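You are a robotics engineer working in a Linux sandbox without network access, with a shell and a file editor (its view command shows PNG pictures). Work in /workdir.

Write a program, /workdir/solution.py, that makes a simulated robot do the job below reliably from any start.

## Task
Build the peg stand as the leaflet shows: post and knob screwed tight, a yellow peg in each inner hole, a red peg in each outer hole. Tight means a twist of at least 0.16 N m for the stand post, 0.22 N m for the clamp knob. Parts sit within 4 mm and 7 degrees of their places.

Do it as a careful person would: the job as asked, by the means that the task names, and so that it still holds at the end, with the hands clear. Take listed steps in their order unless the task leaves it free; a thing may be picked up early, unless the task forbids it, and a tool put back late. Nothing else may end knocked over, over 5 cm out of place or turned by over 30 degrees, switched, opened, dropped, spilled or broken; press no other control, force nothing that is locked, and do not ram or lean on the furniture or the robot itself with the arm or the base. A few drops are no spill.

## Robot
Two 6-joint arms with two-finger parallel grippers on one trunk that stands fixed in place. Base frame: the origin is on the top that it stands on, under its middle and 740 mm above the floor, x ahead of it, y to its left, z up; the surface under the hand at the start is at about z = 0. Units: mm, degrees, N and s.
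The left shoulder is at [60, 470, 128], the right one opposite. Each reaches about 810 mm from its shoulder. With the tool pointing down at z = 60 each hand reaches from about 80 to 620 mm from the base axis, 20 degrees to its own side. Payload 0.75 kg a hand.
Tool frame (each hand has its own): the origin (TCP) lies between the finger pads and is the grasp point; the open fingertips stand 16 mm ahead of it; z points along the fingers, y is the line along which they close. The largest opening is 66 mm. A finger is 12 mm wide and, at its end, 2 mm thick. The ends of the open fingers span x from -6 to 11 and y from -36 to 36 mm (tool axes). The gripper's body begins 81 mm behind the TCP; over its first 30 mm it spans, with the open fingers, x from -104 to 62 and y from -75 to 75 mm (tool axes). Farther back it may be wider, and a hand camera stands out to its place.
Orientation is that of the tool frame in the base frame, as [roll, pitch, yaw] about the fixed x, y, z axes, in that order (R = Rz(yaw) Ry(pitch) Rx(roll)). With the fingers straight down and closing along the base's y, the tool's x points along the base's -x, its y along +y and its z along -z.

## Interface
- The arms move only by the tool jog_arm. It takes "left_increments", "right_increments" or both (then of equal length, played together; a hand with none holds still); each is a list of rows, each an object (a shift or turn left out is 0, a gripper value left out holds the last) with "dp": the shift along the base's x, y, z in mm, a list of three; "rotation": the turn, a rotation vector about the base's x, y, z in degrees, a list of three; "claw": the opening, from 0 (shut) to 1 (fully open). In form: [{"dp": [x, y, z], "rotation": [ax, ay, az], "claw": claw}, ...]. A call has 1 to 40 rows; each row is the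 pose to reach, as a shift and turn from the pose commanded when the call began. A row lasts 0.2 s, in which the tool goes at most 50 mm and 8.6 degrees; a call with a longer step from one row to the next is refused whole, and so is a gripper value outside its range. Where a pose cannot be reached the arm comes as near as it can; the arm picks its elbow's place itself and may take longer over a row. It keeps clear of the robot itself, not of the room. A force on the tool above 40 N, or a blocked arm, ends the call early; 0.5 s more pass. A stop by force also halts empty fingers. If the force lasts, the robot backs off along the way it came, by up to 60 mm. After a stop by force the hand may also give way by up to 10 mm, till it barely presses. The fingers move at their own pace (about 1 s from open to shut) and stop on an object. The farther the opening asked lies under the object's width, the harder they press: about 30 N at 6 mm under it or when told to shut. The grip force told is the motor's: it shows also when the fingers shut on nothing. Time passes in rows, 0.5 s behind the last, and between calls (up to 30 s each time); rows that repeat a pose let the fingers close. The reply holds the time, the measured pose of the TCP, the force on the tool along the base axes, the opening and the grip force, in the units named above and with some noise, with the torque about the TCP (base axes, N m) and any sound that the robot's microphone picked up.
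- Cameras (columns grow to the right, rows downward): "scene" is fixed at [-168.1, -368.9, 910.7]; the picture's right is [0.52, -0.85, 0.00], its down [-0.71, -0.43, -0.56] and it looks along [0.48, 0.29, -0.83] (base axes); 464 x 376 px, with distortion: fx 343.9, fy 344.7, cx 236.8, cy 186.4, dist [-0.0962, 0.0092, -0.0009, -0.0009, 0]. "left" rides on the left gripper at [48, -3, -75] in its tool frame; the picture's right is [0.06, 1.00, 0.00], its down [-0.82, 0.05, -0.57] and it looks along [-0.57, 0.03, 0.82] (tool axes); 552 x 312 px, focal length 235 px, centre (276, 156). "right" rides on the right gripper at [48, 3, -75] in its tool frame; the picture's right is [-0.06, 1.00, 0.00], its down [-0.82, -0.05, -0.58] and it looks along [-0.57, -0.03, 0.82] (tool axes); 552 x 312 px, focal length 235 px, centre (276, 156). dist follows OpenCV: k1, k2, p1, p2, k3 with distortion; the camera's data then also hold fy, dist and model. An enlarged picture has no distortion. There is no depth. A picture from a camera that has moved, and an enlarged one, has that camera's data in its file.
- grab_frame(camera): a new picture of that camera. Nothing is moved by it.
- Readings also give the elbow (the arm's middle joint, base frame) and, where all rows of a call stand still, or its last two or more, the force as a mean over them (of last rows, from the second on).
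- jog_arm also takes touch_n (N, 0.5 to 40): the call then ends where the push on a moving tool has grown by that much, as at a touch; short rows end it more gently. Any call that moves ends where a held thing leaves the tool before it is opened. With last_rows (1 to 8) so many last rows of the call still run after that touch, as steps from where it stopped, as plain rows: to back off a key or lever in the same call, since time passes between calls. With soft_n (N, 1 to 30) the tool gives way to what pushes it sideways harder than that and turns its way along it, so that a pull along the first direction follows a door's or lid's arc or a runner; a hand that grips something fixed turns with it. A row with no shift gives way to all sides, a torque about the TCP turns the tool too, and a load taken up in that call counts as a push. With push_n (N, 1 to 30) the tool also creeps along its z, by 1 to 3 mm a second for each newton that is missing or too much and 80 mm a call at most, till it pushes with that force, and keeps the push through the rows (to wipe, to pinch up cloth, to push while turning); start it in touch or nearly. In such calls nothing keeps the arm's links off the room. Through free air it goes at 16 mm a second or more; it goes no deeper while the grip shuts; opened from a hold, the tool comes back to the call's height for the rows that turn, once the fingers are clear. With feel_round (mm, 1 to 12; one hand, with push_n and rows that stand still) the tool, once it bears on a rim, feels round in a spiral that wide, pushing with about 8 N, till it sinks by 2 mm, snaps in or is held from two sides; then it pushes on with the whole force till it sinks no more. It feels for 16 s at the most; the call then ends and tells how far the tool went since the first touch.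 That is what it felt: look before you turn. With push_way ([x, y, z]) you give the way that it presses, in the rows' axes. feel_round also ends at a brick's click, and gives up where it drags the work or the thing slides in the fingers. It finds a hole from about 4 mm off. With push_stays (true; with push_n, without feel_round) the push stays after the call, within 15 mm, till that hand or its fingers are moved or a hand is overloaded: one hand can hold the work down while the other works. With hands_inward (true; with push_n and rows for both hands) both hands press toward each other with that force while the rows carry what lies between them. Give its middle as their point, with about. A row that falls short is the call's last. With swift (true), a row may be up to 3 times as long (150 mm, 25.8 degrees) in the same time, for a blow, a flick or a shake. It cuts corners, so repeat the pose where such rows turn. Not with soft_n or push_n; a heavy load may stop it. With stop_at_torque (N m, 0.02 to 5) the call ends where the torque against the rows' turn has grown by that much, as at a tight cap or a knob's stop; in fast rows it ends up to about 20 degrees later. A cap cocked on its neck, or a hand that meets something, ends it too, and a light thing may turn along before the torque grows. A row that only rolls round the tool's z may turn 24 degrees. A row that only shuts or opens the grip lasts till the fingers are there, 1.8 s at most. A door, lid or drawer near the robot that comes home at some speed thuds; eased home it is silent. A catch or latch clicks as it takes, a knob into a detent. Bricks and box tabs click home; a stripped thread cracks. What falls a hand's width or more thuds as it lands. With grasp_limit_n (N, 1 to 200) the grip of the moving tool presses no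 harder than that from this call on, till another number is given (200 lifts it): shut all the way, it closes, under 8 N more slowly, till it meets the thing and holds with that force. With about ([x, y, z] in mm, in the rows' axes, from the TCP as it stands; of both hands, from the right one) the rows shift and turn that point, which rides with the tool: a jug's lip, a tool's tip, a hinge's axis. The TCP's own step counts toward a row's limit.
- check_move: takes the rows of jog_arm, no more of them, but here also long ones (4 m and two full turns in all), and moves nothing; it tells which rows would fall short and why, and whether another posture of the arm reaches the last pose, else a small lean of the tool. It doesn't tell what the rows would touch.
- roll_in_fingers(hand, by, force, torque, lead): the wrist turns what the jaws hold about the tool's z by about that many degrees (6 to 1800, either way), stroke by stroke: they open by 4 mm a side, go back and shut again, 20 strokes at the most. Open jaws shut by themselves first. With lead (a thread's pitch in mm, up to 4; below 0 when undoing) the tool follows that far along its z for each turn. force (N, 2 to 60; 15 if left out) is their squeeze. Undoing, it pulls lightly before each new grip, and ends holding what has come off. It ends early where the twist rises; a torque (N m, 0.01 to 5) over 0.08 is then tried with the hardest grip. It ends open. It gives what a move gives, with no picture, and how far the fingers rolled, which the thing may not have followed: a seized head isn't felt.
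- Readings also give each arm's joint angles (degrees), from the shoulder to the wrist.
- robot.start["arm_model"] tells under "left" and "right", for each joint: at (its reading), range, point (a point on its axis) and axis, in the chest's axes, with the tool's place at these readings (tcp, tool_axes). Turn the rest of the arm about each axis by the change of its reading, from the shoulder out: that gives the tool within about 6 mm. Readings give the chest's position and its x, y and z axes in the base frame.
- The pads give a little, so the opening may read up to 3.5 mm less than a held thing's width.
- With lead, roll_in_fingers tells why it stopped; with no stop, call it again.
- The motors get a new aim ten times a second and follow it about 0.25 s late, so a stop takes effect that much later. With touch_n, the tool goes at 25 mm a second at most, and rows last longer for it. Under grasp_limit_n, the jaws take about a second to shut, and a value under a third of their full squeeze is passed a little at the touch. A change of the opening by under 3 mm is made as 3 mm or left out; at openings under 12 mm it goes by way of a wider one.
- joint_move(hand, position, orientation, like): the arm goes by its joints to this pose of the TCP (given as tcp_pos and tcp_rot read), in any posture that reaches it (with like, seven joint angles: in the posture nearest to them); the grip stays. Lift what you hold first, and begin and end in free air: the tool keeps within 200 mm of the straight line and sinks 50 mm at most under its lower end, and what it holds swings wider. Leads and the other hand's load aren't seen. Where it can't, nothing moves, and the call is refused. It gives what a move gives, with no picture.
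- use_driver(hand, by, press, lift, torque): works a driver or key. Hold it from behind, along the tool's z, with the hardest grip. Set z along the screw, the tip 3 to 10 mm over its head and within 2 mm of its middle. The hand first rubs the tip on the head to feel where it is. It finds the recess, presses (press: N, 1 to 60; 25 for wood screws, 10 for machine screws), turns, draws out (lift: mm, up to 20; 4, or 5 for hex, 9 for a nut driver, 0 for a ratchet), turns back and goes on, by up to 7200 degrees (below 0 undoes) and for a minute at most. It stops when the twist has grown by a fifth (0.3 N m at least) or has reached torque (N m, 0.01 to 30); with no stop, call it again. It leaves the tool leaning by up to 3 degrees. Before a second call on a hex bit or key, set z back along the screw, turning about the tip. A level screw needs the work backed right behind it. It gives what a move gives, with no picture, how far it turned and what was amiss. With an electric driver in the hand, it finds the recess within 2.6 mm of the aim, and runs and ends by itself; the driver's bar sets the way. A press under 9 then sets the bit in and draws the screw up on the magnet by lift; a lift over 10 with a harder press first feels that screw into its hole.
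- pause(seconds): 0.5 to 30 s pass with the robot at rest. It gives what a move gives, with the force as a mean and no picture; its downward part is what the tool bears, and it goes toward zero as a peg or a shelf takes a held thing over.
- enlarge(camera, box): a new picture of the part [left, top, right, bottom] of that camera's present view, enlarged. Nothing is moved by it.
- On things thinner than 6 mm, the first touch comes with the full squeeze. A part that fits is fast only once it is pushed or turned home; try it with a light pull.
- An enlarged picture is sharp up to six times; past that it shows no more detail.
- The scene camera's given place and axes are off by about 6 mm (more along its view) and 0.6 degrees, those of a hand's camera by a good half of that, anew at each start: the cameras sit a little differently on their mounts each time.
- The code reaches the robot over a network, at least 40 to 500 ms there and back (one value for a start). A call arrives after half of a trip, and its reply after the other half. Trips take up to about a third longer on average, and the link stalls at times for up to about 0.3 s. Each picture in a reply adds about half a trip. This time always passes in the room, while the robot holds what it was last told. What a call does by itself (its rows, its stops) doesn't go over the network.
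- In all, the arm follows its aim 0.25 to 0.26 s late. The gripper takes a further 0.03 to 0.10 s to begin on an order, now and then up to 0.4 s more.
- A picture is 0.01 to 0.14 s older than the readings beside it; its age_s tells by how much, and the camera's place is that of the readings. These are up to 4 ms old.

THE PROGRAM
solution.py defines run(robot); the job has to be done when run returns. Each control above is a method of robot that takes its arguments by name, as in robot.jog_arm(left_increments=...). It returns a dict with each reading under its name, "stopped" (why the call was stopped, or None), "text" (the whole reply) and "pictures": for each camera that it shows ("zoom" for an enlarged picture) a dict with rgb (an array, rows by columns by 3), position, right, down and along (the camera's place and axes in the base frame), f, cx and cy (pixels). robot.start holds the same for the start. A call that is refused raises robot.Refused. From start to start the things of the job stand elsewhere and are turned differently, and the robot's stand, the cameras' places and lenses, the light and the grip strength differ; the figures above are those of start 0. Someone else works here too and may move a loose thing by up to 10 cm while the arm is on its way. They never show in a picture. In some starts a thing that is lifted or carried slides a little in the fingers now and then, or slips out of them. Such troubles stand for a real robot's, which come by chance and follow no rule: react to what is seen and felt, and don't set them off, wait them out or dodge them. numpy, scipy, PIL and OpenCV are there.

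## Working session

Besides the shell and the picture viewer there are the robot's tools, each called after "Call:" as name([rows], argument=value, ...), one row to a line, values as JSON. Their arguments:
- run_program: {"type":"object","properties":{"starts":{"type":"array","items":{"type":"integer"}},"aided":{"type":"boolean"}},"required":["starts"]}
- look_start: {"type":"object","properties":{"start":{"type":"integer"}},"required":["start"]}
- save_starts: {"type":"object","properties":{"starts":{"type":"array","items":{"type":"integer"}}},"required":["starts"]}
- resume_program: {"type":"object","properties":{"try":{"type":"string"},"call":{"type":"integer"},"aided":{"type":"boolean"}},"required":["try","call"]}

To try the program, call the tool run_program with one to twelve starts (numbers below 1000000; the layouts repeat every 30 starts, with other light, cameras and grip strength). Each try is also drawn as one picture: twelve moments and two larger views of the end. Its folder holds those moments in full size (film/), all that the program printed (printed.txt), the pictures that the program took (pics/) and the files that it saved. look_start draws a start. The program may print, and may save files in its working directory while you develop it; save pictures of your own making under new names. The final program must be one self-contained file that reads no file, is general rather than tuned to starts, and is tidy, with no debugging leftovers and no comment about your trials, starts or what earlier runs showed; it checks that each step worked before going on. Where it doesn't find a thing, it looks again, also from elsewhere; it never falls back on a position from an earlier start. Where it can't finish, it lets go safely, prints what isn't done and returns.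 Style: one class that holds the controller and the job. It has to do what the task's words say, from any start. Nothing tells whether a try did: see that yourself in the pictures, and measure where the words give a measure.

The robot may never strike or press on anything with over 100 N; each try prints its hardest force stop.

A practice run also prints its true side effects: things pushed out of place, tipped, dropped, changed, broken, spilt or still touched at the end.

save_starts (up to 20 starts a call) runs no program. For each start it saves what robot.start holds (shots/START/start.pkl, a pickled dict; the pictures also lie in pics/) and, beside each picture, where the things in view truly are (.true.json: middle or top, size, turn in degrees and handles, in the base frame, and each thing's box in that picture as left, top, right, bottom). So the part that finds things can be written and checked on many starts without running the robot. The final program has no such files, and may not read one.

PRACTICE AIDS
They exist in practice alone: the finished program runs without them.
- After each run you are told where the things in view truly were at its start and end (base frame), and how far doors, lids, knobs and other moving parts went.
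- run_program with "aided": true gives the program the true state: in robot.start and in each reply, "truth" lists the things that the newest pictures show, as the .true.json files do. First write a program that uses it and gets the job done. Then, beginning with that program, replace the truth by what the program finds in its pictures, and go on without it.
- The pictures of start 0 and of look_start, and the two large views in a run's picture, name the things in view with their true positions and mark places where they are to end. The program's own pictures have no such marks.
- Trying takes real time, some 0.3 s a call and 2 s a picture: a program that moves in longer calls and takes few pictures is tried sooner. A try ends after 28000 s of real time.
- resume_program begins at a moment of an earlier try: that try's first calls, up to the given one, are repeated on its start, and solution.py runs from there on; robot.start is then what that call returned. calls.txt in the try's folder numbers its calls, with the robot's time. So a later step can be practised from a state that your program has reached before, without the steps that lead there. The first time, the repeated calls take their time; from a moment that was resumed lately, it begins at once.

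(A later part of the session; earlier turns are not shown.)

```bash
cd /workdir; cat src/i_plan.py; sed -n 1,153p src/d_kin.py
```

```text
    # ------------------------------------------------------------ planning

    def stances(self, hand, name, frames, holds, rise, extra=0.0, least=LEAST_ROOM):
        """How well a hand holds a part that is at any of the frames, with room to rise and to back off.

        Gives a lower bound on the cost of each hold, and a function that gives a hold's best free stance or None."""
        tools = frames @ np.array([hold.T for hold in holds])[:, None]
        extremes = np.swapaxes(inverse(self.mat) @ tools @ HAND_EXTREMES.T, -1, -2)
        above = (extremes[..., 2] > ground(extremes)).all(-1)
        q = np.full((3, *above.shape, 2, 6), np.nan)
        q[:, above] = reach(self.arms[hand], np.array([tools[above], shifted(tools[above], rise * Z), tools[above] @ pose(-BACK * Z)]))
        cost = awkwardness(q).mean(0) + np.nan_to_num(np.abs(q - q[0]).max((0, -1)) / (40 * DEG)) ** 4 + np.expand_dims(extra, -1)
        obstacles = functools.cache(lambda: self.obstacles(hand, (name, other_hand(hand))))

        @functools.cache
        def best(k):
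            found = None
            for frame, wrist in cheapest(np.where(cost[k] < TOO_DEAR, cost[k], np.inf), 16 if len(holds) > 1 else 120):
                if found and cost[k, frame, wrist] > found.cost - 0.3:
                    break
                at, risen, backed = q[:, k, frame, wrist]
                room = TRAVEL_ROOM
                for posture in (at, backed, risen):
                    if room > least:
                        room = min(room, self.room(hand, posture, obstacles(), holds[k].opening, nimble=LEAST_ROOM - 1))
                total = cost[k, frame, wrist] + max(0, LEAST_ROOM + 3 - room) / 2
                if room > least and (not found or total < found.cost):
                    found = Record(cost=total, hand=hand, hold=holds[k], frame=frames[frame], risen=risen, backed=backed)
            return found

        return Record(bound=cost.min((1, 2)), best=best)

    def sockets(self, kind):
        """The free places for a kind of part: the part that carries each, its pose on that part, and how far a
        part in it stands proud."""
        taken = [(socket.on, socket.index) for name, socket in self.seated.items() if PARTS[name] == kind]
        return [Record(on=on, index=i, T=T, proud=0.0, presses=0) for on in ("foot", *self.seated) if PARTS[on] == SEATS[kind].on
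                for i, T in enumerate(SEATS[kind].places) if (on, i) not in taken]

    def insertions(self, hand, name, socket, holds, least=LEAST_ROOM):
        kind, extra = PARTS[name], 0.0
        frames = self.at(socket.on) @ socket.T @ pose((SEATS[kind].rest + SEATS[kind].gap) * Z)
        frames = frames @ (ALIKE[kind] if SEATS[kind].keyed else ROUND)
        if kind == "hub":
            extra = (wrap(np.arctan2(frames[:, 1, 0], frames[:, 0, 0]) - HUB_TURN
                          - bearing(SHOULDER["left"] - frames[0, :3, 3]), 90 * DEG) / (15 * DEG)) ** 2
        return self.stances(hand, name, frames, holds, SEATS[kind].depth - SEATS[kind].gap + HOVER, extra, least)

    def pickups(self, hand, name, holds, least=LEAST_ROOM):
        """The stances for taking a part up; those with a fingertip where a grasp has failed cost more."""
        frames = shifted(self.at(name), min(self.sunk(name), 2.5) * Z) @ ALIKE[PARTS[name]]
        tips = np.array([frames[:, :3] @ hold.T @ np.r_[FINGERTIP + hold.opening / 2 * Y, 1] for hold in holds])
        snagged = sum(2.5 * (np.linalg.norm(tips - snag, axis=-1) < 14) for snag in self.snags)
        return self.stances(hand, name, frames, holds, RISE, snagged, least)

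    def next_pick(self, kind):
        """Shares the loose parts of a kind out among the free places, and plans the hardest of these moves.

        Gives the part, its place, and the stance for picking it up, or None where it needs a change of grip."""
        names, sockets = [name for name in PARTS if PARTS[name] == kind and name not in self.seated], self.sockets(kind)
        names = [name for name in names if self.parts[name].parent != "mat"] or names
        cost, stances = np.full((len(names), len(sockets)), 2 * TOO_DEAR), {}
        own = np.array([hold.cost + hold.lever for hold in grasps(kind)])
        for hand in HANDS:
            insertions = [self.insertions(hand, names[0], socket, grasps(kind)) for socket in sockets]
            for i, name in enumerate(names):
                pickups = self.pickups(hand, name, grasps(kind))
                for j, insertion in enumerate(insertions):
                    total, stance = cheapest_hold(own, [pickups, insertion], min(GOOD_ENOUGH, cost[i, j]))
                    if stance:
                        cost[i, j], stances[i, j] = total, stance
        i, j = max(zip(*linear_sum_assignment(cost)), key=lambda pair: cost[pair])
        return names[i], sockets[j], stances.get((i, j))

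    def any_pick(self, name):
        """A stance for picking a part up that is to change its place or its grip."""
        holds = loose_grasps(PARTS[name])
        own = np.array([hold.cost - hold.lever / 2 + hold.tilt + 1.5 for hold in holds])
        for least in (LEAST_ROOM, 4, 1):
            stance = min((cheapest_hold(own, [self.pickups(hand, name, holds, least)]) for hand in HANDS), key=lambda found: found[0])[1]
            if stance:
                return stance
        if self.parts[name].parent == "mat":
            self.forget(name)
        raise Trouble(f"cannot get hold of the {name}")

    def held(self, hand):
        """The present hold of a hand, as the only one of a list."""
        return [Record(**{**vars(self.arms[hand].hold), "T": self.at(hand, self.arms[hand].held)})]

    def setdowns(self, hand):
        """Stances, the best first, in which a hand can put its part down, clear of other things and of the foot's way."""
        name = self.arms[hand].held
        model, alike = self.parts[name].model, ALIKE[PARTS[name]]
        stops = [self.at("foot", "mat")[:3, 3], *(self.site(*side) for side in SIDES["knob" in self.tight:])]
        track = np.vstack([np.linspace(a, b, 10) for a, b in zip(stops, stops[1:])])
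        points = np.vstack([carry(inverse(self.mat), self.obstacles(hand, (other_hand(hand),)).points),
                            *(ring(r, 0, r // 2, spot) for spot in track for r in (30, 60, 90))])
        frames = (pose(SHELF + np.outer(ground(SHELF) - MAT_TOP, Z))[:, None] @ lying(PARTS[name])).reshape(-1, 4, 4)
        outlines = np.einsum("nij,kj->nki", frames[:, :2, :3], model.skin[::1 + len(model.skin) // 80]) + frames[:, None, :2, 3]
        gaps = cKDTree(points[:, :2]).query(outlines, distance_upper_bound=35)[0].min(1).clip(0, 35)
        beyond = (np.abs(outlines) - MAT_SIZE).max(2)
        free = (gaps > 14) & ((beyond.max(1) < 0) | (beyond.min(1) > 30))
        frames, crowding = self.mat @ frames[free], (35 - gaps[free]) / 10 + 4 * (beyond.min(1) > 0)[free]
        past = distance_to_way(carry(self.mat, stops[1]), SHOULDER[hand], frames[:, :3, 3])
        crowding += 4 * (1 - past / 230).clip(0)
        cost = awkwardness(reach(self.arms[hand], frames[:, None] @ alike[::2] @ self.held(hand)[0].T)).min((1, 2))
        for (i,) in cheapest(cost + crowding + 2 * self.random.random(len(cost)), 400):
            for drop in (0, 5):
                stance = self.stances(hand, name, shifted(frames[i], drop * Z) @ alike, self.held(hand), RISE,
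                                      crowding[i] + drop, LEAST_ROOM - 2).best(0)
                if stance:
                    stance.frame, stance.drop = shifted(stance.frame, -drop * Z), drop
                    yield stance
                    break

    def offers(self, hand):
        """Postures, the best first, in which a hand holds its part out to the other, with the part's pose."""
        arm, obstacles, load = self.arms[hand], self.obstacles(hand, (other_hand(hand),)), self.load(hand)
        tools = np.array([pose(np.tile(point, (len(ATTITUDES), 1)), ATTITUDES) for point in MEETING_POINTS])
        q = reach(arm, tools)
        cost = awkwardness(q) + 2 * self.random.random(q.shape[:-1])
        for index in cheapest(cost, 600):
            if self.room(hand, q[index], obstacles, load=load) >= TRAVEL_ROOM:
                yield Record(cost=awkwardness(q[index]), q=q[index], frame=tools[index[:2]] @ load[1])

    def change_of_grip(self, giver):
        """Plans how a held part gets into a grasp that can put it in, by way of the mat or of the other hand.

        Gives where the giver takes it and the stance in which it is taken again."""
        name = self.arms[giver].held
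        kind, options = PARTS[name], []
        setdowns = list(itertools.islice(self.setdowns(giver), 40))
        for hand in HANDS:
            insertions = [self.insertions(hand, name, socket, grasps(kind)) for socket in self.sockets(kind)]
            worth = []
            for k, hold in enumerate(grasps(kind)):
                fitting = [insertion.best(k).cost for insertion in insertions if insertion.bound[k] < 3 and insertion.best(k)]
                worth.append(hold.cost + (hold.lever + min(fitting) if fitting else 6 + hold.tilt))
            routes = [(setdowns, grasps(kind), np.array(worth), ALIKE[kind], RISE)]
            if hand != giver:
                giving = carry(self.at(giver, name), gripper_skin(self.arms[giver].hold.opening))
                holds = [(Record(**{**vars(grasps(kind)[k]), "T": S @ grasps(kind)[k].T}), worth[k])
                         for k in np.argsort(worth)[:150] for S in ALIKE[kind][::1 + len(ALIKE[kind]) // 8]]
                holds = list(itertools.islice(((hold, cost) for hold, cost in holds if clearance(
                    gripper(hold.opening).body.planes, carry(inverse(hold.T), giving)).min() > 10), 60))
                routes.append((list(itertools.islice(self.offers(giver), 150)), [hold for hold, _ in holds],
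                               np.array([cost + 1 for _, cost in holds]), ALIKE[kind][:1], 0.0))
            for stops, holds, own, alike, rise in routes:
                if stops and holds:
                    frames = (np.array([stop.frame for stop in stops])[:, None] @ alike[::1 + len(alike) // 16]).reshape(-1, 4, 4)
                    each = len(frames) // len(stops)
                    cost, stance = cheapest_hold(own, [self.stances(hand, name, frames, holds, rise, np.repeat([s.cost for s in stops], each))])
                    if stance:
                        options.append((cost, stops[np.abs(frames - stance.frame).sum((1, 2)).argmin() // each], stance))
        if not options:
            raise Trouble(f"no way to change the grip on the {name}")
        return min(options, key=lambda option: option[0])[1:]


# ---------------------------------------------------------------- the arms

HANDS = ("left", "right")
SHOULDER = {"left": np.array([60.0, 470.0, 128.0]), "right": np.array([60.0, -470.0, 128.0])}
MIRROR = {"left": np.array([-1, 1, 1, -1, 1, -1]), "right": np.ones(6)}
UPPER_ARM, FOREARM, HAND_LENGTH = np.array([59.55, 0.0, 300.0]), 300.0, 199.7
LINKS = np.array([0 * Z, UPPER_ARM, FOREARM * Z, 0 * Z, 0 * Z, HAND_LENGTH * Z])
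JOINT_AXES = np.array([Z, Y, Y, Z, Y, Z])
JOINT_CROSS = np.array([cross_matrix(axis) for axis in JOINT_AXES])
BORNE = np.array([0.8, 0.75, 0.9]) * (np.arange(6)[:, None] <= [1, 2, 5])  # kg of upper arm, forearm and hand on each joint
HAND_WEIGHT_AT = np.array([-8.0, 0.0, -115.0, 1.0])
JOINT_RANGE = np.array([[-172, 172], [-101, 68], [20, 175], [-172, 172], [-103, 124], [-172, 172]]) * DEG
FRICTION = np.array([0.36, 0.55, 0.45, 0.18, 0.12, 0.36]) * DEG
ROLL_FRICTION = 0.11  # N m
GIVE = np.array([0.6, 0.15, 0.14, 0.9, 0.55, 0]) * DEG  # how far a joint gives for each N m
# What the readings don't know: joint offsets, flex for each N m, the base's pose, and a rest that changes on the way.
ARM_ERRORS = np.r_[np.array([2, 1.5, 2, 4, 3, 2, 0.08, 0.2, 0.4, 0.4]) * DEG, spread((6, 4, 2), (0.3, 0.5, 0.3)),
                   spread(0.7, 0.12)]
LEVERS = np.array([450, 450, 350, 170, 200, 90])  # about how far (mm) the hand sweeps for a radian of each joint
TRAVEL_ROOM, STRAIGHT_ELBOW, STRAIGHT_WRIST = 22.0, 29 * DEG, 13 * DEG
ATTITUDES = pointing(*np.mgrid[0:360:15, 10:120:12, 0:360:30].reshape(3, -1) * DEG)
CLEAR_SIGHT = unit([-0.33, 0, 1])  # the line from a hand's camera (tool axes) that is farthest from the fingers


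def other_hand(hand):
    return HANDS[1 - HANDS.index(hand)]


def chain(hand, q):
    """For joint angles q (or arrays of them): the tool's pose, a point on each joint's axis, and the axes."""
    sin, cos = np.sin(q)[..., None, None], np.cos(q)[..., None, None]
    turns = EYE + sin * JOINT_CROSS + (1 - cos) * (JOINT_CROSS @ JOINT_CROSS)
    R, p = EYE, SHOULDER[hand]
    points, axes = np.empty((2, *q.shape, 3))
    for i in range(6):
        points[..., i, :], axes[..., i, :] = p, R @ JOINT_AXES[i]
        R = R @ turns[..., i, :, :]
        p = p + R @ LINKS[i]
    return pose(p, R), points, axes


def link_poses(hand, q):
    """The poses of the upper arm and the forearm, with z along them."""
    _, points, axes = chain(hand, q)
    ways = unit(points[2:4] - points[1:3])
    return [pose(p, np.c_[cross_matrix(axes[1]) @ way, axes[1], way]) for p, way in zip(points[1:3], ways)]


def postures(hand, T):
    """The joint angles (elbow up; both ways of the wrist) that give the tool these poses; nan if too far."""
    x, y, z = np.moveaxis(T[..., :3, 3] - HAND_LENGTH * T[..., :3, 2] - SHOULDER[hand], -1, 0)
    upper, kink, waist = norm(UPPER_ARM), math.atan2(UPPER_ARM[0], UPPER_ARM[2]), np.arctan2(y, x)
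    bend = (x ** 2 + y ** 2 + z ** 2 - upper ** 2 - FOREARM ** 2) / (2 * upper * FOREARM)
    bend = np.arccos(np.where(np.abs(bend) < 1, bend, np.nan))
    lean = np.arctan2(np.hypot(x, y), z) - np.arctan2(FOREARM * np.sin(bend), upper + FOREARM * np.cos(bend))
    R = hinge(Y, -lean - bend) @ hinge(Z, -waist) @ T[..., :3, :3]
    return np.stack([np.stack([waist, lean - kink, bend + kink, np.arctan2(s * R[..., 1, 2], s * R[..., 0, 2]),
                               s * np.arccos(R[..., 2, 2].clip(-1, 1)), np.arctan2(s * R[..., 2, 1], -s * R[..., 2, 0])], -1)
                     for s in (1, -1)], -2)


def gravity_moments(tool, points, axes):
    """The moment (N m) of the arm's own weight about each joint."""
    centres = np.concatenate([(points[..., 1:3, :] + points[..., 2:4, :]) / 2, (tool @ HAND_WEIGHT_AT)[..., None, :3]], -2)
    levers = BORNE @ centres - BORNE.sum(1)[:, None] * points
    return (axes[..., 1] * levers[..., 0] - axes[..., 0] * levers[..., 1]) * 9.81e-3


def friction(hand, q):
    """How far each joint trails its command when it moves: more for the two that bear the arm's weight."""
    load = np.abs(gravity_moments(*chain(hand, q))[1:3]) / [5.0, 3.2]
    return FRICTION * np.r_[1, 0.45 + 0.55 * load, 1, 1, 1]


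def joint_command(hand, q, lag):
    """The pose to command so that the joints come to rest at q, each trailing by lag."""
    return chain(hand, q + lag - GIVE * gravity_moments(*chain(hand, q)))[0]


def strain(hand, q, force):
    """By how much the joints' commands must lead for the tool to press with this force."""
    tool, points, axes = chain(hand, q)
    return GIVE * (np.cross(axes, tool[:3, 3] - points) @ force) / 1000


def sharpen(hand, q, told):
    """Joint readings made finer with the reading of the tool's pose."""
    tool, points, axes = chain(hand, q)
    per_mm = 0.3 * DEG
    rows = np.vstack([np.cross(axes, tool[:3, 3] - points).T * per_mm, axes.T, np.eye(6)])
    miss = np.r_[(told[:3, 3] - tool[:3, 3]) * per_mm, turn_vector(told @ inverse(tool)), np.zeros(6)]
    return q + np.linalg.lstsq(rows, miss, rcond=None)[0]


def joint_effects(hand, q):
    return np.c_[np.eye(6), np.diag(gravity_moments(*chain(hand, q)))[:, 1:5]]


def true_tool(arm, errors, q=None):
    """The tool's true pose at the readings q, and the twists by which the arm's errors move it."""
    effects = arm.effects if q is None else joint_effects(arm.hand, q)
    tool, points, axes = chain(arm.hand, (arm.q if q is None else q) + effects @ errors[:10])
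    shoulder = pose(SHOULDER[arm.hand])
    T = shoulder @ nudge(errors[10:16]) @ inverse(shoulder) @ tool @ arm.residue
    T = pose(T[:3, 3] + errors[16:19], turn(errors[19:]) @ T[:3, :3])
    return T, np.c_[np.vstack([np.cross(points, axes).T, axes.T]) @ effects, adjoint(shoulder), adjoint(pose(T[:3, 3]))]


def reach(arm, T):
    """The readings, for both ways of the wrist, at which the tool is truly at these poses; nan if out of range."""
    shoulder = pose(SHOULDER[arm.hand])
    T = pose(T[..., :3, 3] - arm.errors[16:19], turn(-arm.errors[19:]) @ T[..., :3, :3])
    q = postures(arm.hand, shoulder @ inverse(shoulder @ nudge(arm.errors[10:16])) @ T @ inverse(arm.residue))
    q = wrap(q - arm.errors[:6] - gravity_moments(*chain(arm.hand, q)) * np.r_[0, arm.errors[6:10], 0])
    return np.where((joint_margins(q) > 2 * DEG).all(-1, keepdims=True), q, np.nan)


def sweep(change):
    """About how far (mm) the hand moves, at most, when the joints change by so much."""
    return np.abs(change) @ LEVERS


def joint_margins(q):
    return np.minimum(q - JOINT_RANGE[:, 0], JOINT_RANGE[:, 1] - q)


def awkwardness(q):
    """A cost for postures near the joints' ends, with a stretched elbow or wrist or a twisted forearm; inf for nan."""
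    bends = np.abs(q[..., [2, 4]])
    tight = np.concatenate([16 * DEG - joint_margins(q), np.array([41, 28]) * DEG - bends], -1).clip(0)
    cost = ((tight / (10 * DEG)) ** 2).sum(-1) + 0.15 * q[..., 3] ** 2
    return np.where((bends > [STRAIGHT_ELBOW, STRAIGHT_WRIST]).all(-1), cost, np.inf)


def nearest(arm, T, start):
    """The readings nearest to start at which the tool is at T, or None."""
    return min((q for q in reach(arm, T) if np.isfinite(q).all()), key=lambda q: norm(q - start), default=None)


def edge_toward(arm, T, start):
    """Readings close to start at which the tool is as nearly at T as can be, and by how much (mm) it misses."""
    q, weights = start, np.r_[np.ones(3), np.full(3, 100.0)]
    for _ in range(5):
        tool, twists = true_tool(arm, arm.errors, q)
        rows = weights[:, None] * (adjoint(pose(-tool[:3, 3])) @ twists[:, :6])
        miss = weights * np.r_[T[:3, 3] - tool[:3, 3], turn_vector(T @ inverse(tool))]
        step = np.linalg.solve(rows.T @ rows + 4 * np.eye(6), rows.T @ miss + 4 * (start - q))
        q = np.clip(q + step.clip(-0.3, 0.3), *(JOINT_RANGE + [-2 * DEG, 2 * DEG]).T)
        if np.abs(step).max() < 1e-4:
            break
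    return q, norm(miss)
```

```bash
cd /workdir; cat src/h_job.py; ./lg 040_start79 250 292 170 | grep -v glide
```

```text
    # ------------------------------------------------------------ finding the parts

    def look_down(self, hand, spot):
        """A picture of a spot on the table (in the mat's frame) from as steeply above as the hand can get."""
        point = carry(self.mat, [*spot, 20])
        self.travel(hand, self.viewpoint(hand, [point], (400, 440), lambda way: (np.arccos(-way[:, 2]) / (14 * DEG)) ** 2))
        if not self.arms[hand].oriented:
            wide = self.picture(hand)
            self.orient(wide, 90, 9)
            self.match(wide)
            self.arms[hand].oriented = True
        lens = self.lenses[hand]
        corners = sight_lines(lens, lens.size * [[0.2, 0], [0.8, 0.6]]) * 400
        view = self.picture(hand, carry(self.at(hand + " camera"), corners), 0)
        self.match(view)
        return view

    def overlook(self, *areas):
        """Pictures from the fixed camera of areas (x from, x to, y from, y to) in the mat's frame."""
        views = [self.picture("scene", carry(self.mat, block(*area, 0, 40))) for area in areas]
        for view in views:
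            self.match(view)
        return views

    def see_mat(self, moved):
        """Sees where the mat, which may have been dragged along, lies now."""
        loosen(self.world, "mat", spread((moved, moved, 0), (0, 0, moved / 8)), self.mat)
        self.overlook((-230, 200, -430, 430))

    def recognise(self, views, names=PARTS):
        """Seeks the missing parts in pictures: first those that fit well, then those that fit less well."""
        for view in views:
            colour_maps(view)
        for least in (0.66, 0.54):
            absent = set()
            for name in [name for name in names if name not in self.parts]:
                kind = PARTS[name]
                known = [(part.model, self.at(other, "mat")) for other, part in self.parts.items()]
                found = None if kind in absent else find_part(views, kind, known, least)
                if found is None:
                    absent.add(kind)
                    continue
                part = self.parts[name] = put(self.world, name, "mat", found.T, np.zeros(6), SHAPES[kind])
                self.world.cov[part.at, part.at] = 3 * found.cov
                loosen(self.world, name, spread(1.5, 0.7))

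    def survey(self):
        """Finds the mat, and then the parts, with both hands above the height of a standing post."""
        view = self.picture("scene")
        self.table = self.mat = find_mat(view, view.told, pose([380, 0, 0]), 200, np.arange(-30, 31) * DEG)
        put(self.world, "mat", None, self.mat, spread((20, 20, 0.3), (0.05, 0.05, 1.5)))
        for hand, arm in self.arms.items():
            raised = arm.q.copy()
            while chain(hand, raised)[0][2, 3] < CANOPY + 40 and raised[1] > JOINT_RANGE[1, 0]:
                raised[1] -= DEG
            self.swing(hand, raised)
        self.floor, views = CANOPY, []
        for hand in reversed(HANDS):
            self.park(other_hand(hand))
            views += [self.look_down(hand, spot) for spot in SPOTS[hand]]
            self.recognise(views, ["foot"])
        self.park("left")
        self.orient(self.picture("scene", carry(self.mat, MAT.corners), 30), 60, 2)
        self.recognise(views + self.overlook((-230, 200, -430, 10), (-230, 200, -10, 430)))
        self.table = self.mat
        try:
            for name in PARTS:
                if name not in self.parts:
                    self.seek(name, (-150, 170) if PARTS[name] == "arm" else (0, -150), views)
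        finally:
            self.floor = 0.0

    def seek(self, name, near, views=()):
        """Looks for a part from more and more places, the nearest to a spot (in the mat's frame) first."""
        views = list(views)
        for spot in [near, *sorted(SEARCH, key=lambda spot: norm(np.subtract(spot, near)))]:
            hand = min(HANDS, key=lambda h: norm(carry(self.mat, [*spot, 0]) - SHOULDER[h]))
            self.park(other_hand(hand))
            try:
                views.append(self.look_down(hand, spot))
            except Trouble:
                continue
            self.recognise(views[-6:])
            if name in self.parts:
                return
        raise Trouble(f"cannot find the {name}")
[250 449s] travel l look_down [-58.7 11.8 56.3 -24.6 103.9 -109.9] calls 3 miss 8.0 cpu 0.1
[251 449s] see l f392 chi 13 foot:64 post:73 hub:69 r1:72 mat [73, 61, 54]
[251 449s] yaws foot -20.0 post -166.0 hub -65.0 knob -44.0
[251 449s] STEP fit_part ('arm',)
[251 449s] PICK arm 4 left cost 0.7 w 27 T [83.8 0. 3.8] tilt 20
[252 457s] jaws l 43.0 -> 42.9 0.1
[256 469s] travel l pick [-41.4 -21.5 140.9 1.9 67.5 37.2] calls 4 miss 1.9 cpu 0.1
[257 469s] see l f309 chi 3 arm4:88 mat [78, 87, 86]
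[257 469s] arm 4 true [203. 343. 11.] tilt 12 yaw 102 err [1.4 -0.3 0.4] dtilt 0.4
[259 471s] see l f250 chi 1 arm4:89 mat [79, 86, 86]
[259 471s] arm 4 true [203. 343. 11.] tilt 12 yaw 102 err [1.3 -0.2 0.1] dtilt 0.5
[261 475s] jaws l 0 -> 25.9 29.2
[263 477s] see l f235 chi 3 foot:83 arm4:89 mat [81, 85]
[263 477s] arm 4 true [203. 344. 70.] tilt 12 yaw 102 err [0.5 -0. -0.2] dtilt 0.4
[263 477s] picked, slip [0.2 -0.7 -0.3] [0. 0.2 -0.]
[263 477s] INSERT arm 4 left hub 2 cost 0.1
[267 489s] travel l insert [-68.1 19.4 48.7 -22.7 108.4 -98.9] calls 4 miss 3.9 cpu 0.1
[268 489s] see l f235 chi 14 hub:85 knob:46 y1:84 y2:80 y4:77 r1:79 r2:80 r3:78 r4:79 arm1:76 arm2:76 arm4:86 mat [77, 84, 77, 78]
[268 489s] arm 4 true [174. 39. 292.] tilt 1 yaw -155 err [-1.5 -1.1 0.5] dtilt -0.5
[269 490s] jaws r 66 -> 65.9 0.1
[270 495s] travel r watch [41.4 13.7 94.3 90.6 75. 13.2] calls 1 miss 7.6 cpu 0.1
[271 495s] see r f470 chi 10 post:74 hub:79 arm4:83 mat [88]
[271 495s] arm 4 true [174. 39. 292.] tilt 1 yaw -155 err [-1.1 -1.3 -0.1] dtilt 0.3
[271 495s] hub true [245. 74. 252.] tilt 2 yaw -65 err [0.1 -2.1 -0.2] dtilt 0.0 | tip [0.2 0.6 39.4] lean [-1.4 1.1] sd [0.3 0.5 0.2]
[273 497s] see l f495 chi 23 hub:87 arm1:87 arm2:85 arm4:85 mat [87]
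[274 497s] see r f467 chi 2 post:74 hub:79 arm4:79 mat [89]
[274 497s] arm 4 true [173. 40. 281.] tilt 2 yaw -155 err [-0.6 -1.9 -0.1] dtilt 0.6
[274 497s] hub true [245. 74. 252.] tilt 2 yaw -65 err [-0.4 -2.1 0.] dtilt 0.1 | tip [-0.2 0.4 30.2] lean [0.5 -0.2] sd [0.2 0.3 0.2]
[279 503s] see r f467 chi 1 post:71 hub:83 arm4:19 mat [89]
[279 503s] arm 4 true [174. 41. 270.] tilt 13 yaw -155 err [-2. -1.8 -5.8] dtilt -10.9
[279 503s] hub true [246. 74. 252.] tilt 2 yaw -66 err [-1.2 -2.4 0.1] dtilt 0.4 | tip [0.5 -0.7 13.] lean [-0.3 0.2] sd [1.3 1.1 2.3]
[281 505s] see r f467 chi 0 post:73 hub:85 arm4:47 mat [89]
[281 505s] arm 4 true [173. 42. 265.] tilt 18 yaw -155 err [-1.8 -2.4 -8.2] dtilt -15.6
[281 505s] hub true [246. 74. 252.] tilt 2 yaw -66 err [-1.3 -2.5 0.2] dtilt 0.3 | tip [1.3 -0.7 5.4] lean [-0.4 -1.] sd [1.8 1.5 3.3]
[283 507s] see r f467 chi 0 post:73 hub:85 arm4:43 mat [88]
[283 507s] arm 4 true [173. 42. 265.] tilt 19 yaw -155 err [-2.4 -2.1 -9.] dtilt -16.1
[283 507s] hub true [245. 74. 252.] tilt 3 yaw -66 err [-0.5 -2.6 0.2] dtilt -0.7 | tip [1.6 -0.8 4.5] lean [-0.6 -2.] sd [2.1 1.8 4.]
[285 510s] see l f235 chi 18 hub:81 knob:44 y1:82 y2:80 y4:80 r1:77 r2:80 r3:77 r4:77 arm1:76 arm2:78 arm4:69 mat [75, 78, 78]
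[285 510s] arm 4 true [175. 43. 290.] tilt 20 yaw -155 err [-0.7 -1.3 -5.6] dtilt -4.9
[286 510s] see r f470 chi 7 post:71 hub:79 arm4:23 mat [89]
[286 510s] arm 4 true [175. 43. 290.] tilt 20 yaw -155 err [-5.4 -2.8 11.5] dtilt 144.8
[286 510s] hub true [245. 74. 252.] tilt 2 yaw -66 err [-0.2 -2.1 -0.2] dtilt -0.1 | tip [6. -2.5 92.9] lean [-13. 1.7] sd [1.8 1.2 2.4]
[286 510s] TROUBLE the arm 4 lies otherwise in the hand than planned ['fit_part', 'insert', 'insert', 'measure']
[287 512s] jaws l 0 -> 25.9 29.0
[288 512s] see s f453 chi 2 foot:76 post:86 hub:77 knob:83 arm1:84 arm2:82 mat [84, 78, 81]
[289 512s] see s f1243 chi 7 foot:79 post:86 hub:81 arm1:81 mat [78, 87]
[289 512s] yaws foot -20.0 post -166.0 hub -66.0 knob -44.0
[289 512s] STEP fit_part ('arm',)
[290 522s] travel r park [-10. -24.1 100.1 3.7 103.6 -8.7] calls 1 miss 3.0 cpu 0.0
```

```bash
cd /workdir; ./lg 040_start87 296 345 170 | grep -v "yaws\|see s"
```

```text
[296 486s] see r f554 chi 5 post:70 hub:84 arm2:88 arm3:85 arm4:85 mat []
[296 486s] arm 2 true [197. 57. 251.] tilt 4 yaw -157 err [5.8 -2.7 -0.7] dtilt -0.3
[296 486s] hub true [269. 89. 252.] tilt 2 yaw -67 err [6.1 -3.7 -0.8] dtilt -0.9 | tip [-0.7 -0.3 0.2] lean [3. 1.2] sd [0.4 0.9 0.3]
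[296 486s] STEP fit_part ('arm',)
[296 486s] PICK arm 1 left cost 0.6 w 11.3 T [48.6 -4.4 -6.] tilt 40
[298 493s] travel r park [-7.5 -24.6 100.7 -0.3 103.9 -5.7] calls 2 miss 3.8 cpu 0.1
[299 494s] jaws l 36.0 -> 35.7 0.0
[304 509s] travel l pick [-35.7 45.6 59.2 33.3 103.2 50.4] calls 5 miss 6.2 cpu 0.3
[305 509s] see l f256 chi 10 arm1:67 mat [87, 81]
[305 509s] arm 1 true [473. 228. 22.] tilt 90 yaw -84 err [6.6 62.7 -1.] dtilt -0.8
[305 509s] TROUBLE the arm 1 lies otherwise than planned ['fit_part', 'pick', 'pick']
[307 509s] STEP fit_part ('arm',)
[307 509s] PICK arm 1 left cost 0.6 w 11.3 T [47.8 -5.3 -6.] tilt 30
[308 510s] jaws l 36.0 -> 35.7 0.1
[309 512s] travel l pick [-33. 38. 67.2 24.2 95.6 50.7] calls 1 miss 3.0 cpu 0.0
[310 512s] see l f276 chi 6 arm1:57 mat [86, 84]
[310 512s] arm 1 true [472. 218. 22.] tilt 90 yaw -84 err [19.7 67.5 -0.4] dtilt 1.0
[310 512s] TROUBLE the arm 1 lies otherwise than planned ['fit_part', 'pick', 'pick']
[312 512s] STEP fit_part ('arm',)
[312 512s] PICK arm 1 left cost 0.7 w 11.3 T [47.8 5.3 -6.] tilt 150
[313 514s] jaws l 36.0 -> 35.7 0.0
[314 515s] travel l pick [-34.4 38.1 67.4 24.2 96.4 48.6] calls 1 miss 2.3 cpu 0.0
[315 515s] see l f274 chi 6 arm1:57 mat [82, 83]
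[315 515s] arm 1 true [472. 218. 22.] tilt 90 yaw -84 err [20.9 57.1 -0.1] dtilt 1.4
[316 517s] glide l [-0.4 8.5 -31.2] err [-1.1 0.5 -1.8] [0.1 0.3 0.1] F [1.8 -1.3 2.7] 
[317 517s] see l f235 chi 1 arm1:57 mat [87, 75]
[317 517s] arm 1 true [472. 218. 22.] tilt 90 yaw -84 err [20.6 57.1 -0.] dtilt 1.4
[318 518s] glide l [-0. 8.9 -15.] err [0.1 0.6 0.5] [-0.1 0.3 0.2] F [0.1 -1.2 3.3] 
[319 520s] jaws l 0 -> 0.0 25.9
[320 521s] jaws l 35.7 -> 35.9 0.1
[320 521s] TROUBLE the arm 1 is not rightly between the fingers ['fit_part', 'pick', 'pick', 'grip']
[321 523s] glide l [1.3 -18.7 35.3] err [0.6 -1.3 1.1] [-0.1 0.1 -0.7] F [1. 0.2 -4.7] 
[323 523s] STEP fit_part ('arm',)
[323 523s] PICK arm 1 left cost 0.0 w 11.3 T [48.2 9.8 -6.] tilt 160
[324 524s] jaws l 36.0 -> 35.9 0.1
[325 526s] travel l pick [-31.1 29.6 77. 17.1 83.9 57.5] calls 1 miss 5.1 cpu 0.0
[326 526s] see l f292 chi 0 arm1:3 mat [85, 88]
[326 526s] arm 1 true [469. 216. 22.] tilt 90 yaw -95 err [24.9 58.9 0.4] dtilt 1.6
[326 526s] TROUBLE the arm 1 is not where it was ['fit_part', 'pick', 'pick', 'lose']
[328 526s] STEP seek ('arm 1', array([79.6, 315.2]))
[330 533s] travel l look_down [-32.1 6.4 64.7 12.9 92.8 151.3] calls 2 miss 7.1 cpu 0.1
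[331 533s] see l f392 chi 0 mat [86, 88, 86]
[331 533s] STEP fit_part ('arm',)
[331 533s] PICK arm 1 left cost 0.1 w 11.3 T [90.5 -7. -6.] tilt 0
[332 536s] jaws l 36.0 -> 35.9 0.0
[336 545s] travel l pick [-35. 30.8 73.5 4.2 75.1 60.5] calls 4 miss 3.2 cpu 0.2
[337 545s] see l f405 chi 1 arm1:83 mat [87, 88]
[337 545s] arm 1 true [469. 216. 22.] tilt 90 yaw -95 err [8.9 -2. 1.2] dtilt -2.9
[338 547s] glide l [1.9 2.9 -33.9] err [-0.1 0.5 -0.5] [0.1 0.2 0.] F [-0.3 -0.4 2.8] 
[339 547s] see l f322 chi 1 arm1:88 mat [88, 87, 87]
[339 547s] arm 1 true [469. 216. 22.] tilt 90 yaw -95 err [8.7 -1.5 1.8] dtilt -2.6
[340 548s] glide l [0.8 -0.1 -18.7] err [-0.7 -0.8 -0.1] [-0.5 -0. 0.] F [0.6 0.6 3.2] 
[341 550s] jaws l 0 -> 10.5 32.6
[342 552s] glide l [0. 0. 60.] err [-0.4 0. 0.1] [0.1 0. -0.1] F [0.5 -0.3 -4.1] 
[343 552s] see l f279 chi 4 foot:78 arm1:84 mat [88, 86]
[343 552s] arm 1 true [469. 216. 81.] tilt 87 yaw -95 err [7.9 -2.3 1.6] dtilt 1.6
[343 552s] picked, slip [0.3 0.2 -0.] [0.4 -1.4 -0.1]
[343 552s] PUT DOWN left [24.7 360.8 23.9] [-75.7 0. -30.]
[344 558s] travel l put_down [-30.5 29.5 75.9 17.6 76.6 4.3] calls 1 miss 3.1 cpu 0.0
[345 558s] see l f278 chi 1 arm1:80 mat [86, 86, 89]
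[345 558s] arm 1 true [483. 281. 78.] tilt 74 yaw -37 err [6.9 -3.6 2.1] dtilt 2.6
```

```bash
cd /workdir; ./lg 040_start69 225 243 150 | grep -v "yaws\|see s" | tail -14;  ./lg 040_start69 285 322 150 | grep -v "yaws\|see s\|glide\|jaws"
```

```text
[234 432s] glide l [-0.1 0.5 -2.9] err [0.6 0.1 -1.9] [0.1 0. 0.2] F [5.4 -5.3 5.] 
[235 433s] glide l [-0.6 -0.1 -1.1] err [0.1 -0.3 -0.1] [-0.1 -0.2 -0.2] F [10.4 -10.9 7.1] 
[236 435s] glide l [-0. 0. -13.] err [0.4 0.5 0.] [0.3 0.1 -0.2] F [9.7 -10.4 6.3] push
[237 435s] see r f466 chi 19 foot:88 post:71 hub:84 arm3:83 arm4:88 mat [86, 88]
[237 435s] arm 3 true [364. 166. 263.] tilt 4 yaw 42 err [1.8 1.1 0.5] dtilt -2.0
[237 435s] hub true [306. 113. 251.] tilt 0 yaw 133 err [1.4 1.1 0.3] dtilt 0.2 | tip [0.1 -0.9 10.2] lean [0.3 2.2] sd [0.4 1. 0.5]
[238 438s] glide l [-0. 0. -11.7] err [-0.7 0.9 1.1] [-0.2 -0.2 -0.1] F [10. -10. 6.8] push
[239 438s] see r f466 chi 4 foot:88 post:71 hub:84 arm3:85 arm4:88 mat [87, 88]
[239 438s] arm 3 true [363. 167. 253.] tilt 4 yaw 43 err [2.4 0.7 0.6] dtilt -0.5
[239 438s] hub true [306. 113. 251.] tilt 1 yaw 133 err [1.2 1.2 0.5] dtilt -0.4 | tip [-0. -0.9 1.9] lean [1.4 2.6] sd [0.4 1.2 0.6]
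[240 439s] jaws l 43.0 -> 42.6 0.1
[240 439s] TROUBLE the left hand cannot follow its path ['fit_part', 'insert', 'insert', 'let_go', 'glide', 'glide', 'follow']
[242 439s] STEP fit_part ('arm',)
[242 439s] PICK arm 3 left cost 0.2 w 27 T [50.6 0. -1.6] tilt 40
[285 514s] see r f502 chi 10 foot:89 post:78 hub:83 arm2:82 arm3:86 mat [87, 87, 82]
[285 514s] arm 3 true [252. 170. 248.] tilt 5 yaw 134 err [2.1 1.3 -0.4] dtilt 0.7
[285 514s] hub true [306. 112. 252.] tilt 2 yaw 134 err [2.6 2.4 -0.4] dtilt 0.0 | tip [-0.6 -0.8 0.3] lean [3.5 1.] sd [0.4 0.8 0.5]
[285 514s] STEP fit_part ('arm',)
[285 514s] PICK arm 4 left cost 0.2 w 27 T [44. 0. 1.1] tilt 20
[286 520s] travel r park [-9.6 -23.5 100.2 1.1 104.7 -7.7] calls 1 miss 8.5 cpu 0.1
[291 534s] travel l pick [-39.6 -33. 150.4 4.6 47.9 -24.2] calls 4 miss 10.6 cpu 0.2
[292 534s] see l f393 chi 1 arm4:86 mat [86, 87]
[292 534s] arm 4 true [260. 337. 10.] tilt 5 yaw -23 err [2.9 1.9 -0.] dtilt -0.6
[294 536s] see l f330 chi 1 arm4:87 mat [85, 87]
[294 536s] arm 4 true [260. 337. 10.] tilt 5 yaw -23 err [2.6 2. 0.2] dtilt -0.5
[297 543s] <jog_arm> stopped in row 8 (left hand): the held thing left the tool; the commanded pose is now the measured one stopped in row 8 (left han
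[297 543s] TROUBLE the arm 4 is not where it was ['fit_part', 'pick', 'pick', 'check_hold', 'lose']
[299 543s] STEP seek ('arm 4', array([-156.4, 321.6]))
[302 554s] travel l look_down [-50.3 -38.8 105.4 10.7 94.6 144.3] calls 3 miss 15.7 cpu 0.1
[303 554s] see l f392 chi 0 foot:72 post:89 mat [81, 86, 71]
[303 554s] STEP fit_part ('arm',)
[303 554s] PICK arm 1 left cost 0.0 w 27 T [48.8 0. 0.1] tilt 20
[305 561s] travel l pick [-26.9 17.2 95.9 17.9 61.8 84.7] calls 1 miss 5.5 cpu 0.0
[306 561s] see l f290 chi 2 arm1:87 mat [64, 84]
[306 561s] arm 1 true [482. 314. 25.] tilt 2 yaw -125 err [3.3 2.7 0.7] dtilt 0.9
[308 563s] see l f236 chi 1 arm1:87 mat [76, 87, 85]
[308 563s] arm 1 true [482. 314. 25.] tilt 2 yaw -125 err [3.4 2.8 0.6] dtilt 0.1
[314 572s] see l f235 chi 0 arm1:31 mat [72, 41]
[314 572s] arm 1 true [476. 323. 22.] tilt 5 yaw -111 err [9.3 -5.8 63.9] dtilt -3.2
[315 572s] see l f235 chi 0 arm1:33 mat [77, 27]
[315 572s] arm 1 true [476. 321. 22.] tilt 6 yaw -112 err [9.3 -3.9 63.9] dtilt -4.2
[315 572s] picked, slip [0. 0. 0.] [-0. 0. 0.]
[315 572s] INSERT arm 1 left hub 0 cost 0.2
[316 574s] <jog_arm> stopped in row 1 (left hand): the held thing left the tool; the commanded pose is now the measured one stopped in row 1 (left han
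[316 574s] TROUBLE the left arm was stopped on its way ['fit_part', 'insert', 'insert', 'travel', 'travel', '<genexpr>', 'swing']
[319 575s] STEP seek ('arm 1', array([68.7, 325.4]))
[320 580s] travel l look_down [-26.4 -0.5 73.1 7.6 87.2 151.3] calls 1 miss 29.9 cpu 0.0
[321 580s] see l f392 chi 0 arm2:81 mat [77, 88, 63]
[321 580s] STEP fit_part ('arm',)
[321 580s] PICK arm 1 left cost 0.0 w 27 T [48.8 0. 0.1] tilt 20
```

```bash
cd /workdir; ./lg 040_start77 43 134 150 | grep -v "yaws\|see s\|jaws\|see [lr]" | cut -c1-140 | awk 'NR<=70'
```

```text
[43 84s] STEP fit_part ('post',)
[43 84s] PICK post right cost 0.0 w 22 T [-7. 0. 76.5] tilt 90
[45 94s] travel l park [9. -23.8 99.5 -2.4 105.1 10.2] calls 2 miss 4.5 cpu 0.1
[47 101s] travel r pick [42.6 48. 43. 1.9 94.7 -94.3] calls 1 miss 7.8 cpu 0.1
[48 101s] post true [411. -66. 22.] tilt 88 yaw -130 err [-0.1 4.4 -1.] dtilt 0.3
[49 103s] glide r [-7.2 -2.7 -31.6] err [0.6 -2.2 -1.6] [-0.6 0.3 -0.3] F [12.8 12.7 -0.1] 
[50 103s] post true [411. -66. 22.] tilt 88 yaw -130 err [0.1 4.7 -0.7] dtilt 0.3
[51 104s] glide r [-3.2 1.1 -17.6] err [-0.9 0.6 0.8] [0.1 0.4 0.] F [13.5 11.6 -1.6] 
[53 108s] glide r [0. 0. 60.] err [0.7 0.2 1.] [-0.4 0.2 -0.1] F [-0.2 -0.6 -4.7] 
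[54 108s] post true [413. -66. 83.] tilt 89 yaw -130 err [-1.4 5.5 -1.2] dtilt -0.5
[54 108s] picked, slip [-0.6 0.7 2.4] [0.2 0.6 0.]
[54 108s] INSERT post right foot 0 cost 0.1
[61 119s] travel r insert [79.5 31.7 100.9 43.5 -50. -30.9] calls 7 miss 8.6 cpu 0.2
[62 119s] post true [270. 108. 192.] tilt 2 yaw -156 err [1.1 0.1 2.5] dtilt -1.5
[64 126s] travel l watch [-27.3 -5. 142.6 -87.4 50. 69.4] calls 1 miss 6.0 cpu 0.1
[65 126s] post true [270. 109. 192.] tilt 2 yaw -156 err [0.6 1.3 -0.8] dtilt -0.4
[65 126s] foot true [268. 106. 28.] tilt 0 yaw -114 err [1.3 3.3 -0.1] dtilt 0.1 | tip [-1. -1.5 33.8] lean [1.1 1.2] sd [0.6 2.1 0.8]
[66 128s] glide r [-0.5 -0.3 -8.3] err [0.5 0.3 -0.2] [0.3 0.3 -0.1] F [0.8 2.7 2.7] 
[68 128s] post true [270. 107. 183.] tilt 1 yaw -156 err [-0.1 2.2 0.4] dtilt 0.1
[68 128s] foot true [268. 106. 28.] tilt 0 yaw -114 err [1.3 3.6 -0.1] dtilt 0.1 | tip [-0.1 1.8 26.] lean [0.4 -0.9] sd [0.5 1.5 0.6]
[69 130s] glide r [-0.5 -0.5 -3.2] err [0.6 -0.8 -4.1] [-0.7 -0.2 -0.2] F [1.8 1.6 0.7] 
[70 131s] glide r [-0.6 0.8 1.1] err [-0.7 0.7 2.6] [0.3 0. -0.1] F [-1.2 -9.3 3.] 
[71 132s] glide r [0.7 -0.7 -5.1] err [0.6 -0.2 0.7] [0.3 -0. 0.3] F [0.1 0.8 2.7] 
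[72 134s] glide r [0. 0. -14.5] err [1. 0.4 7.5] [0.5 -0.7 -0.4] F [-3.2 -10.5 6.6] push
[73 134s] post true [271. 108. 169.] tilt 1 yaw -156 err [0.5 2. -0.4] dtilt -0.1
[73 134s] foot true [268. 106. 28.] tilt 0 yaw -114 err [1.2 3.5 -0.2] dtilt 0.2 | tip [0.8 -0.8 11.3] lean [0.9 0.7] sd [0.5 1.5 0.8]
[74 136s] glide r [0. 0. -9.8] err [0.8 0.8 9.6] [1. -0.5 -0.2] F [-2.9 -9.5 6.9] push
[75 136s] post true [272. 109. 169.] tilt 2 yaw -156 err [1. 2. -0.4] dtilt -0.3
[75 136s] foot true [268. 106. 28.] tilt 0 yaw -114 err [1.2 3.5 -0.3] dtilt 0.2 | tip [0.7 -0.4 11.4] lean [1.7 1.] sd [0.5 1.4 0.7]
[76 137s] glide r [0. 0. 16.3] err [0.4 -0.9 -2.2] [-0.4 -0.1 -0.5] F [1. 8.1 -5.5] 
[77 137s] post true [273. 109. 183.] tilt 2 yaw -157 err [0.4 2. -0.1] dtilt -1.0
[78 137s] post true [273. 109. 182.] tilt 2 yaw -157 err [0.5 2. 0.6] dtilt 0.0
[78 137s] foot true [268. 106. 28.] tilt 0 yaw -114 err [1.2 3.8 -0.] dtilt 0.1 | tip [1.3 -2. 25.2] lean [1.5 1.5] sd [0.4 1.3 0.5]
[79 139s] glide r [-3.3 -0.2 0.3] err [-1.4 1.1 1.8] [0.1 -0.1 0.5] F [-0.3 0.2 2.7] 
[81 139s] post true [267. 109. 185.] tilt 0 yaw -156 err [0.5 1.3 0.2] dtilt 0.5
[81 139s] foot true [268. 106. 28.] tilt 0 yaw -114 err [1. 3.9 -0.1] dtilt 0.1 | tip [-1.1 1.6 27.7] lean [-0.2 -0.4] sd [0.3 1.1 0.5]
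[82 141s] glide r [1.3 -1. -4.9] err [1.6 -0.5 1.3] [0.1 -0.1 -0.3] F [-0.4 2.2 2.8] 
[83 142s] glide r [-1.6 0.5 -4.3] err [-1.9 -0.1 -1.4] [0.1 0.2 -0.1] F [-0.7 -9. 2.8] 
[84 143s] glide r [1.9 0.1 -1.1] err [2.3 -0.4 0.7] [-0.1 -0.2 0.2] F [-3. -6.9 1.8] 
[85 145s] glide r [-2.2 0.4 7.8] err [-2.1 0.9 -2.5] [-0.2 0.3 0.1] F [2.2 8.8 -6.5] 
[86 146s] glide r [2.1 -0.9 -3.5] err [1.4 -0.4 0.9] [0.4 0.2 -0.2] F [0.3 0.9 2.6] 
[87 147s] glide r [-1.4 0.4 -3.4] err [-1.3 0.1 1.5] [-0.2 -0.3 -0.] F [-0.2 -4.5 2.2] 
[88 148s] glide r [1.3 -0.1 7.] err [1.6 -0.5 -1.1] [-0. -0.2 -0.1] F [1.5 7.2 -7.1] 
[89 150s] glide r [-1.6 0.5 -4.9] err [-0.9 0.2 -0.5] [0.2 0.4 0.1] F [-1.5 -6.5 3.6] 
[90 151s] glide r [0.9 -0.2 -2.] err [0.4 -0.1 1.] [-0.2 -0. -0.1] F [-0.8 -3.9 3.3] 
[91 152s] glide r [0. 0. -14.7] err [0.8 -0.1 8.6] [1.3 -0.7 -0.3] F [-2.7 -10.3 6.9] push
[92 152s] post true [270. 108. 170.] tilt 1 yaw -157 err [0.8 1.6 -0.3] dtilt -0.6
[92 152s] foot true [268. 106. 28.] tilt 0 yaw -114 err [1.1 3.8 -0.2] dtilt 0.2 | tip [1. 0.1 12.3] lean [0.4 -0.1] sd [0.4 1.3 0.7]
[93 154s] glide r [0. 0. -10.8] err [1. 0.4 10.4] [1.3 -0.6 -0.] F [-1.8 -9.1 8.] push
[94 154s] post true [272. 109. 170.] tilt 1 yaw -157 err [0.6 1.2 -0.3] dtilt 0.2
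[94 154s] foot true [268. 106. 28.] tilt 0 yaw -114 err [1.1 3.7 -0.2] dtilt 0.2 | tip [0.9 0.4 12.3] lean [1.4 0.1] sd [0.5 1.3 0.7]
[95 156s] glide r [0. 0. 15.4] err [0.6 -0.2 -3.] [-0.1 0.2 -0.2] F [0.9 8. -5.7] 
[96 156s] post true [272. 108. 182.] tilt 2 yaw -157 err [1.4 1.7 -0.3] dtilt -1.2
[99 164s] travel l watch [-29.5 18.9 97.7 -47.1 82.2 121.4] calls 2 miss 2.8 cpu 0.1
[100 164s] post true [272. 108. 182.] tilt 2 yaw -157 err [0.7 2.5 0.2] dtilt -0.5
[100 164s] foot true [268. 106. 28.] tilt 0 yaw -114 err [0.8 4. -0.] dtilt 0.0 | tip [0.7 0.3 24.7] lean [1.5 0.1] sd [1.3 1.3 0.8]
[101 165s] glide r [-2.7 -0.5 0.8] err [-1.6 0.8 2.5] [0.3 -0.4 0.3] F [1. 1.7 2.6] 
[103 165s] post true [267. 108. 185.] tilt 0 yaw -156 err [-0.8 2.1 0.7] dtilt 0.9
[103 165s] foot true [268. 106. 28.] tilt 0 yaw -114 err [0.8 4.2 -0.1] dtilt 0.1 | tip [-1.2 1.5 28.3] lean [-0.7 -0.6] sd [0.9 0.9 0.6]
[104 167s] glide r [2.1 -0.6 -5.4] err [1.8 -0.8 -1.7] [0.1 0.3 -0.3] F [-0.1 3.4 0.7] 
[105 168s] glide r [-1.8 0.8 -1.3] err [-1.2 0.1 0.6] [-0.3 0. -0.1] F [-1.2 -8.5 3.1] 
[106 169s] glide r [1.2 -0.1 -3.1] err [1. 0.1 1.] [0.1 -0. 0.2] F [-2. -8.3 3.5] 
[107 170s] glide r [-1. -0.1 7.5] err [-1.2 0.4 -2.3] [-0. 0. -0.1] F [2.5 8.7 -7.5] 
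[108 172s] glide r [1.2 -0.3 -3.7] err [1.2 -0.6 2.5] [0.1 -0.1 0.] F [-1.6 -4.7 2.9] 
[109 173s] glide r [-1.2 0.6 -5.] err [-0.2 -0.1 -0.8] [0.4 0.4 0.2] F [-1. -7.6 3.2] 
[110 174s] glide r [0.2 0.1 9.3] err [0.5 -0.4 -1.7] [-0.3 -0.1 -0.1] F [1.4 9.2 -6.8] 
[111 175s] glide r [-0.5 0.4 -4.3] err [-2.2 0.9 1.2] [-0.3 -0.1 0.2] F [-0.8 -9.1 3.4] 
[112 177s] glide r [2.2 -1. -3.7] err [0.1 -0.3 0.4] [-0. 0.2 -0.2] F [-0.4 0.6 3.2] 
[113 178s] glide r [-0. 0. -14.1] err [-0.1 0.9 8.1] [1.1 -1.1 0.2] F [-2.4 -9.4 7.7] push
[114 178s] post true [269. 108. 169.] tilt 1 yaw -156 err [-0.7 1.7 0.3] dtilt -0.4
```

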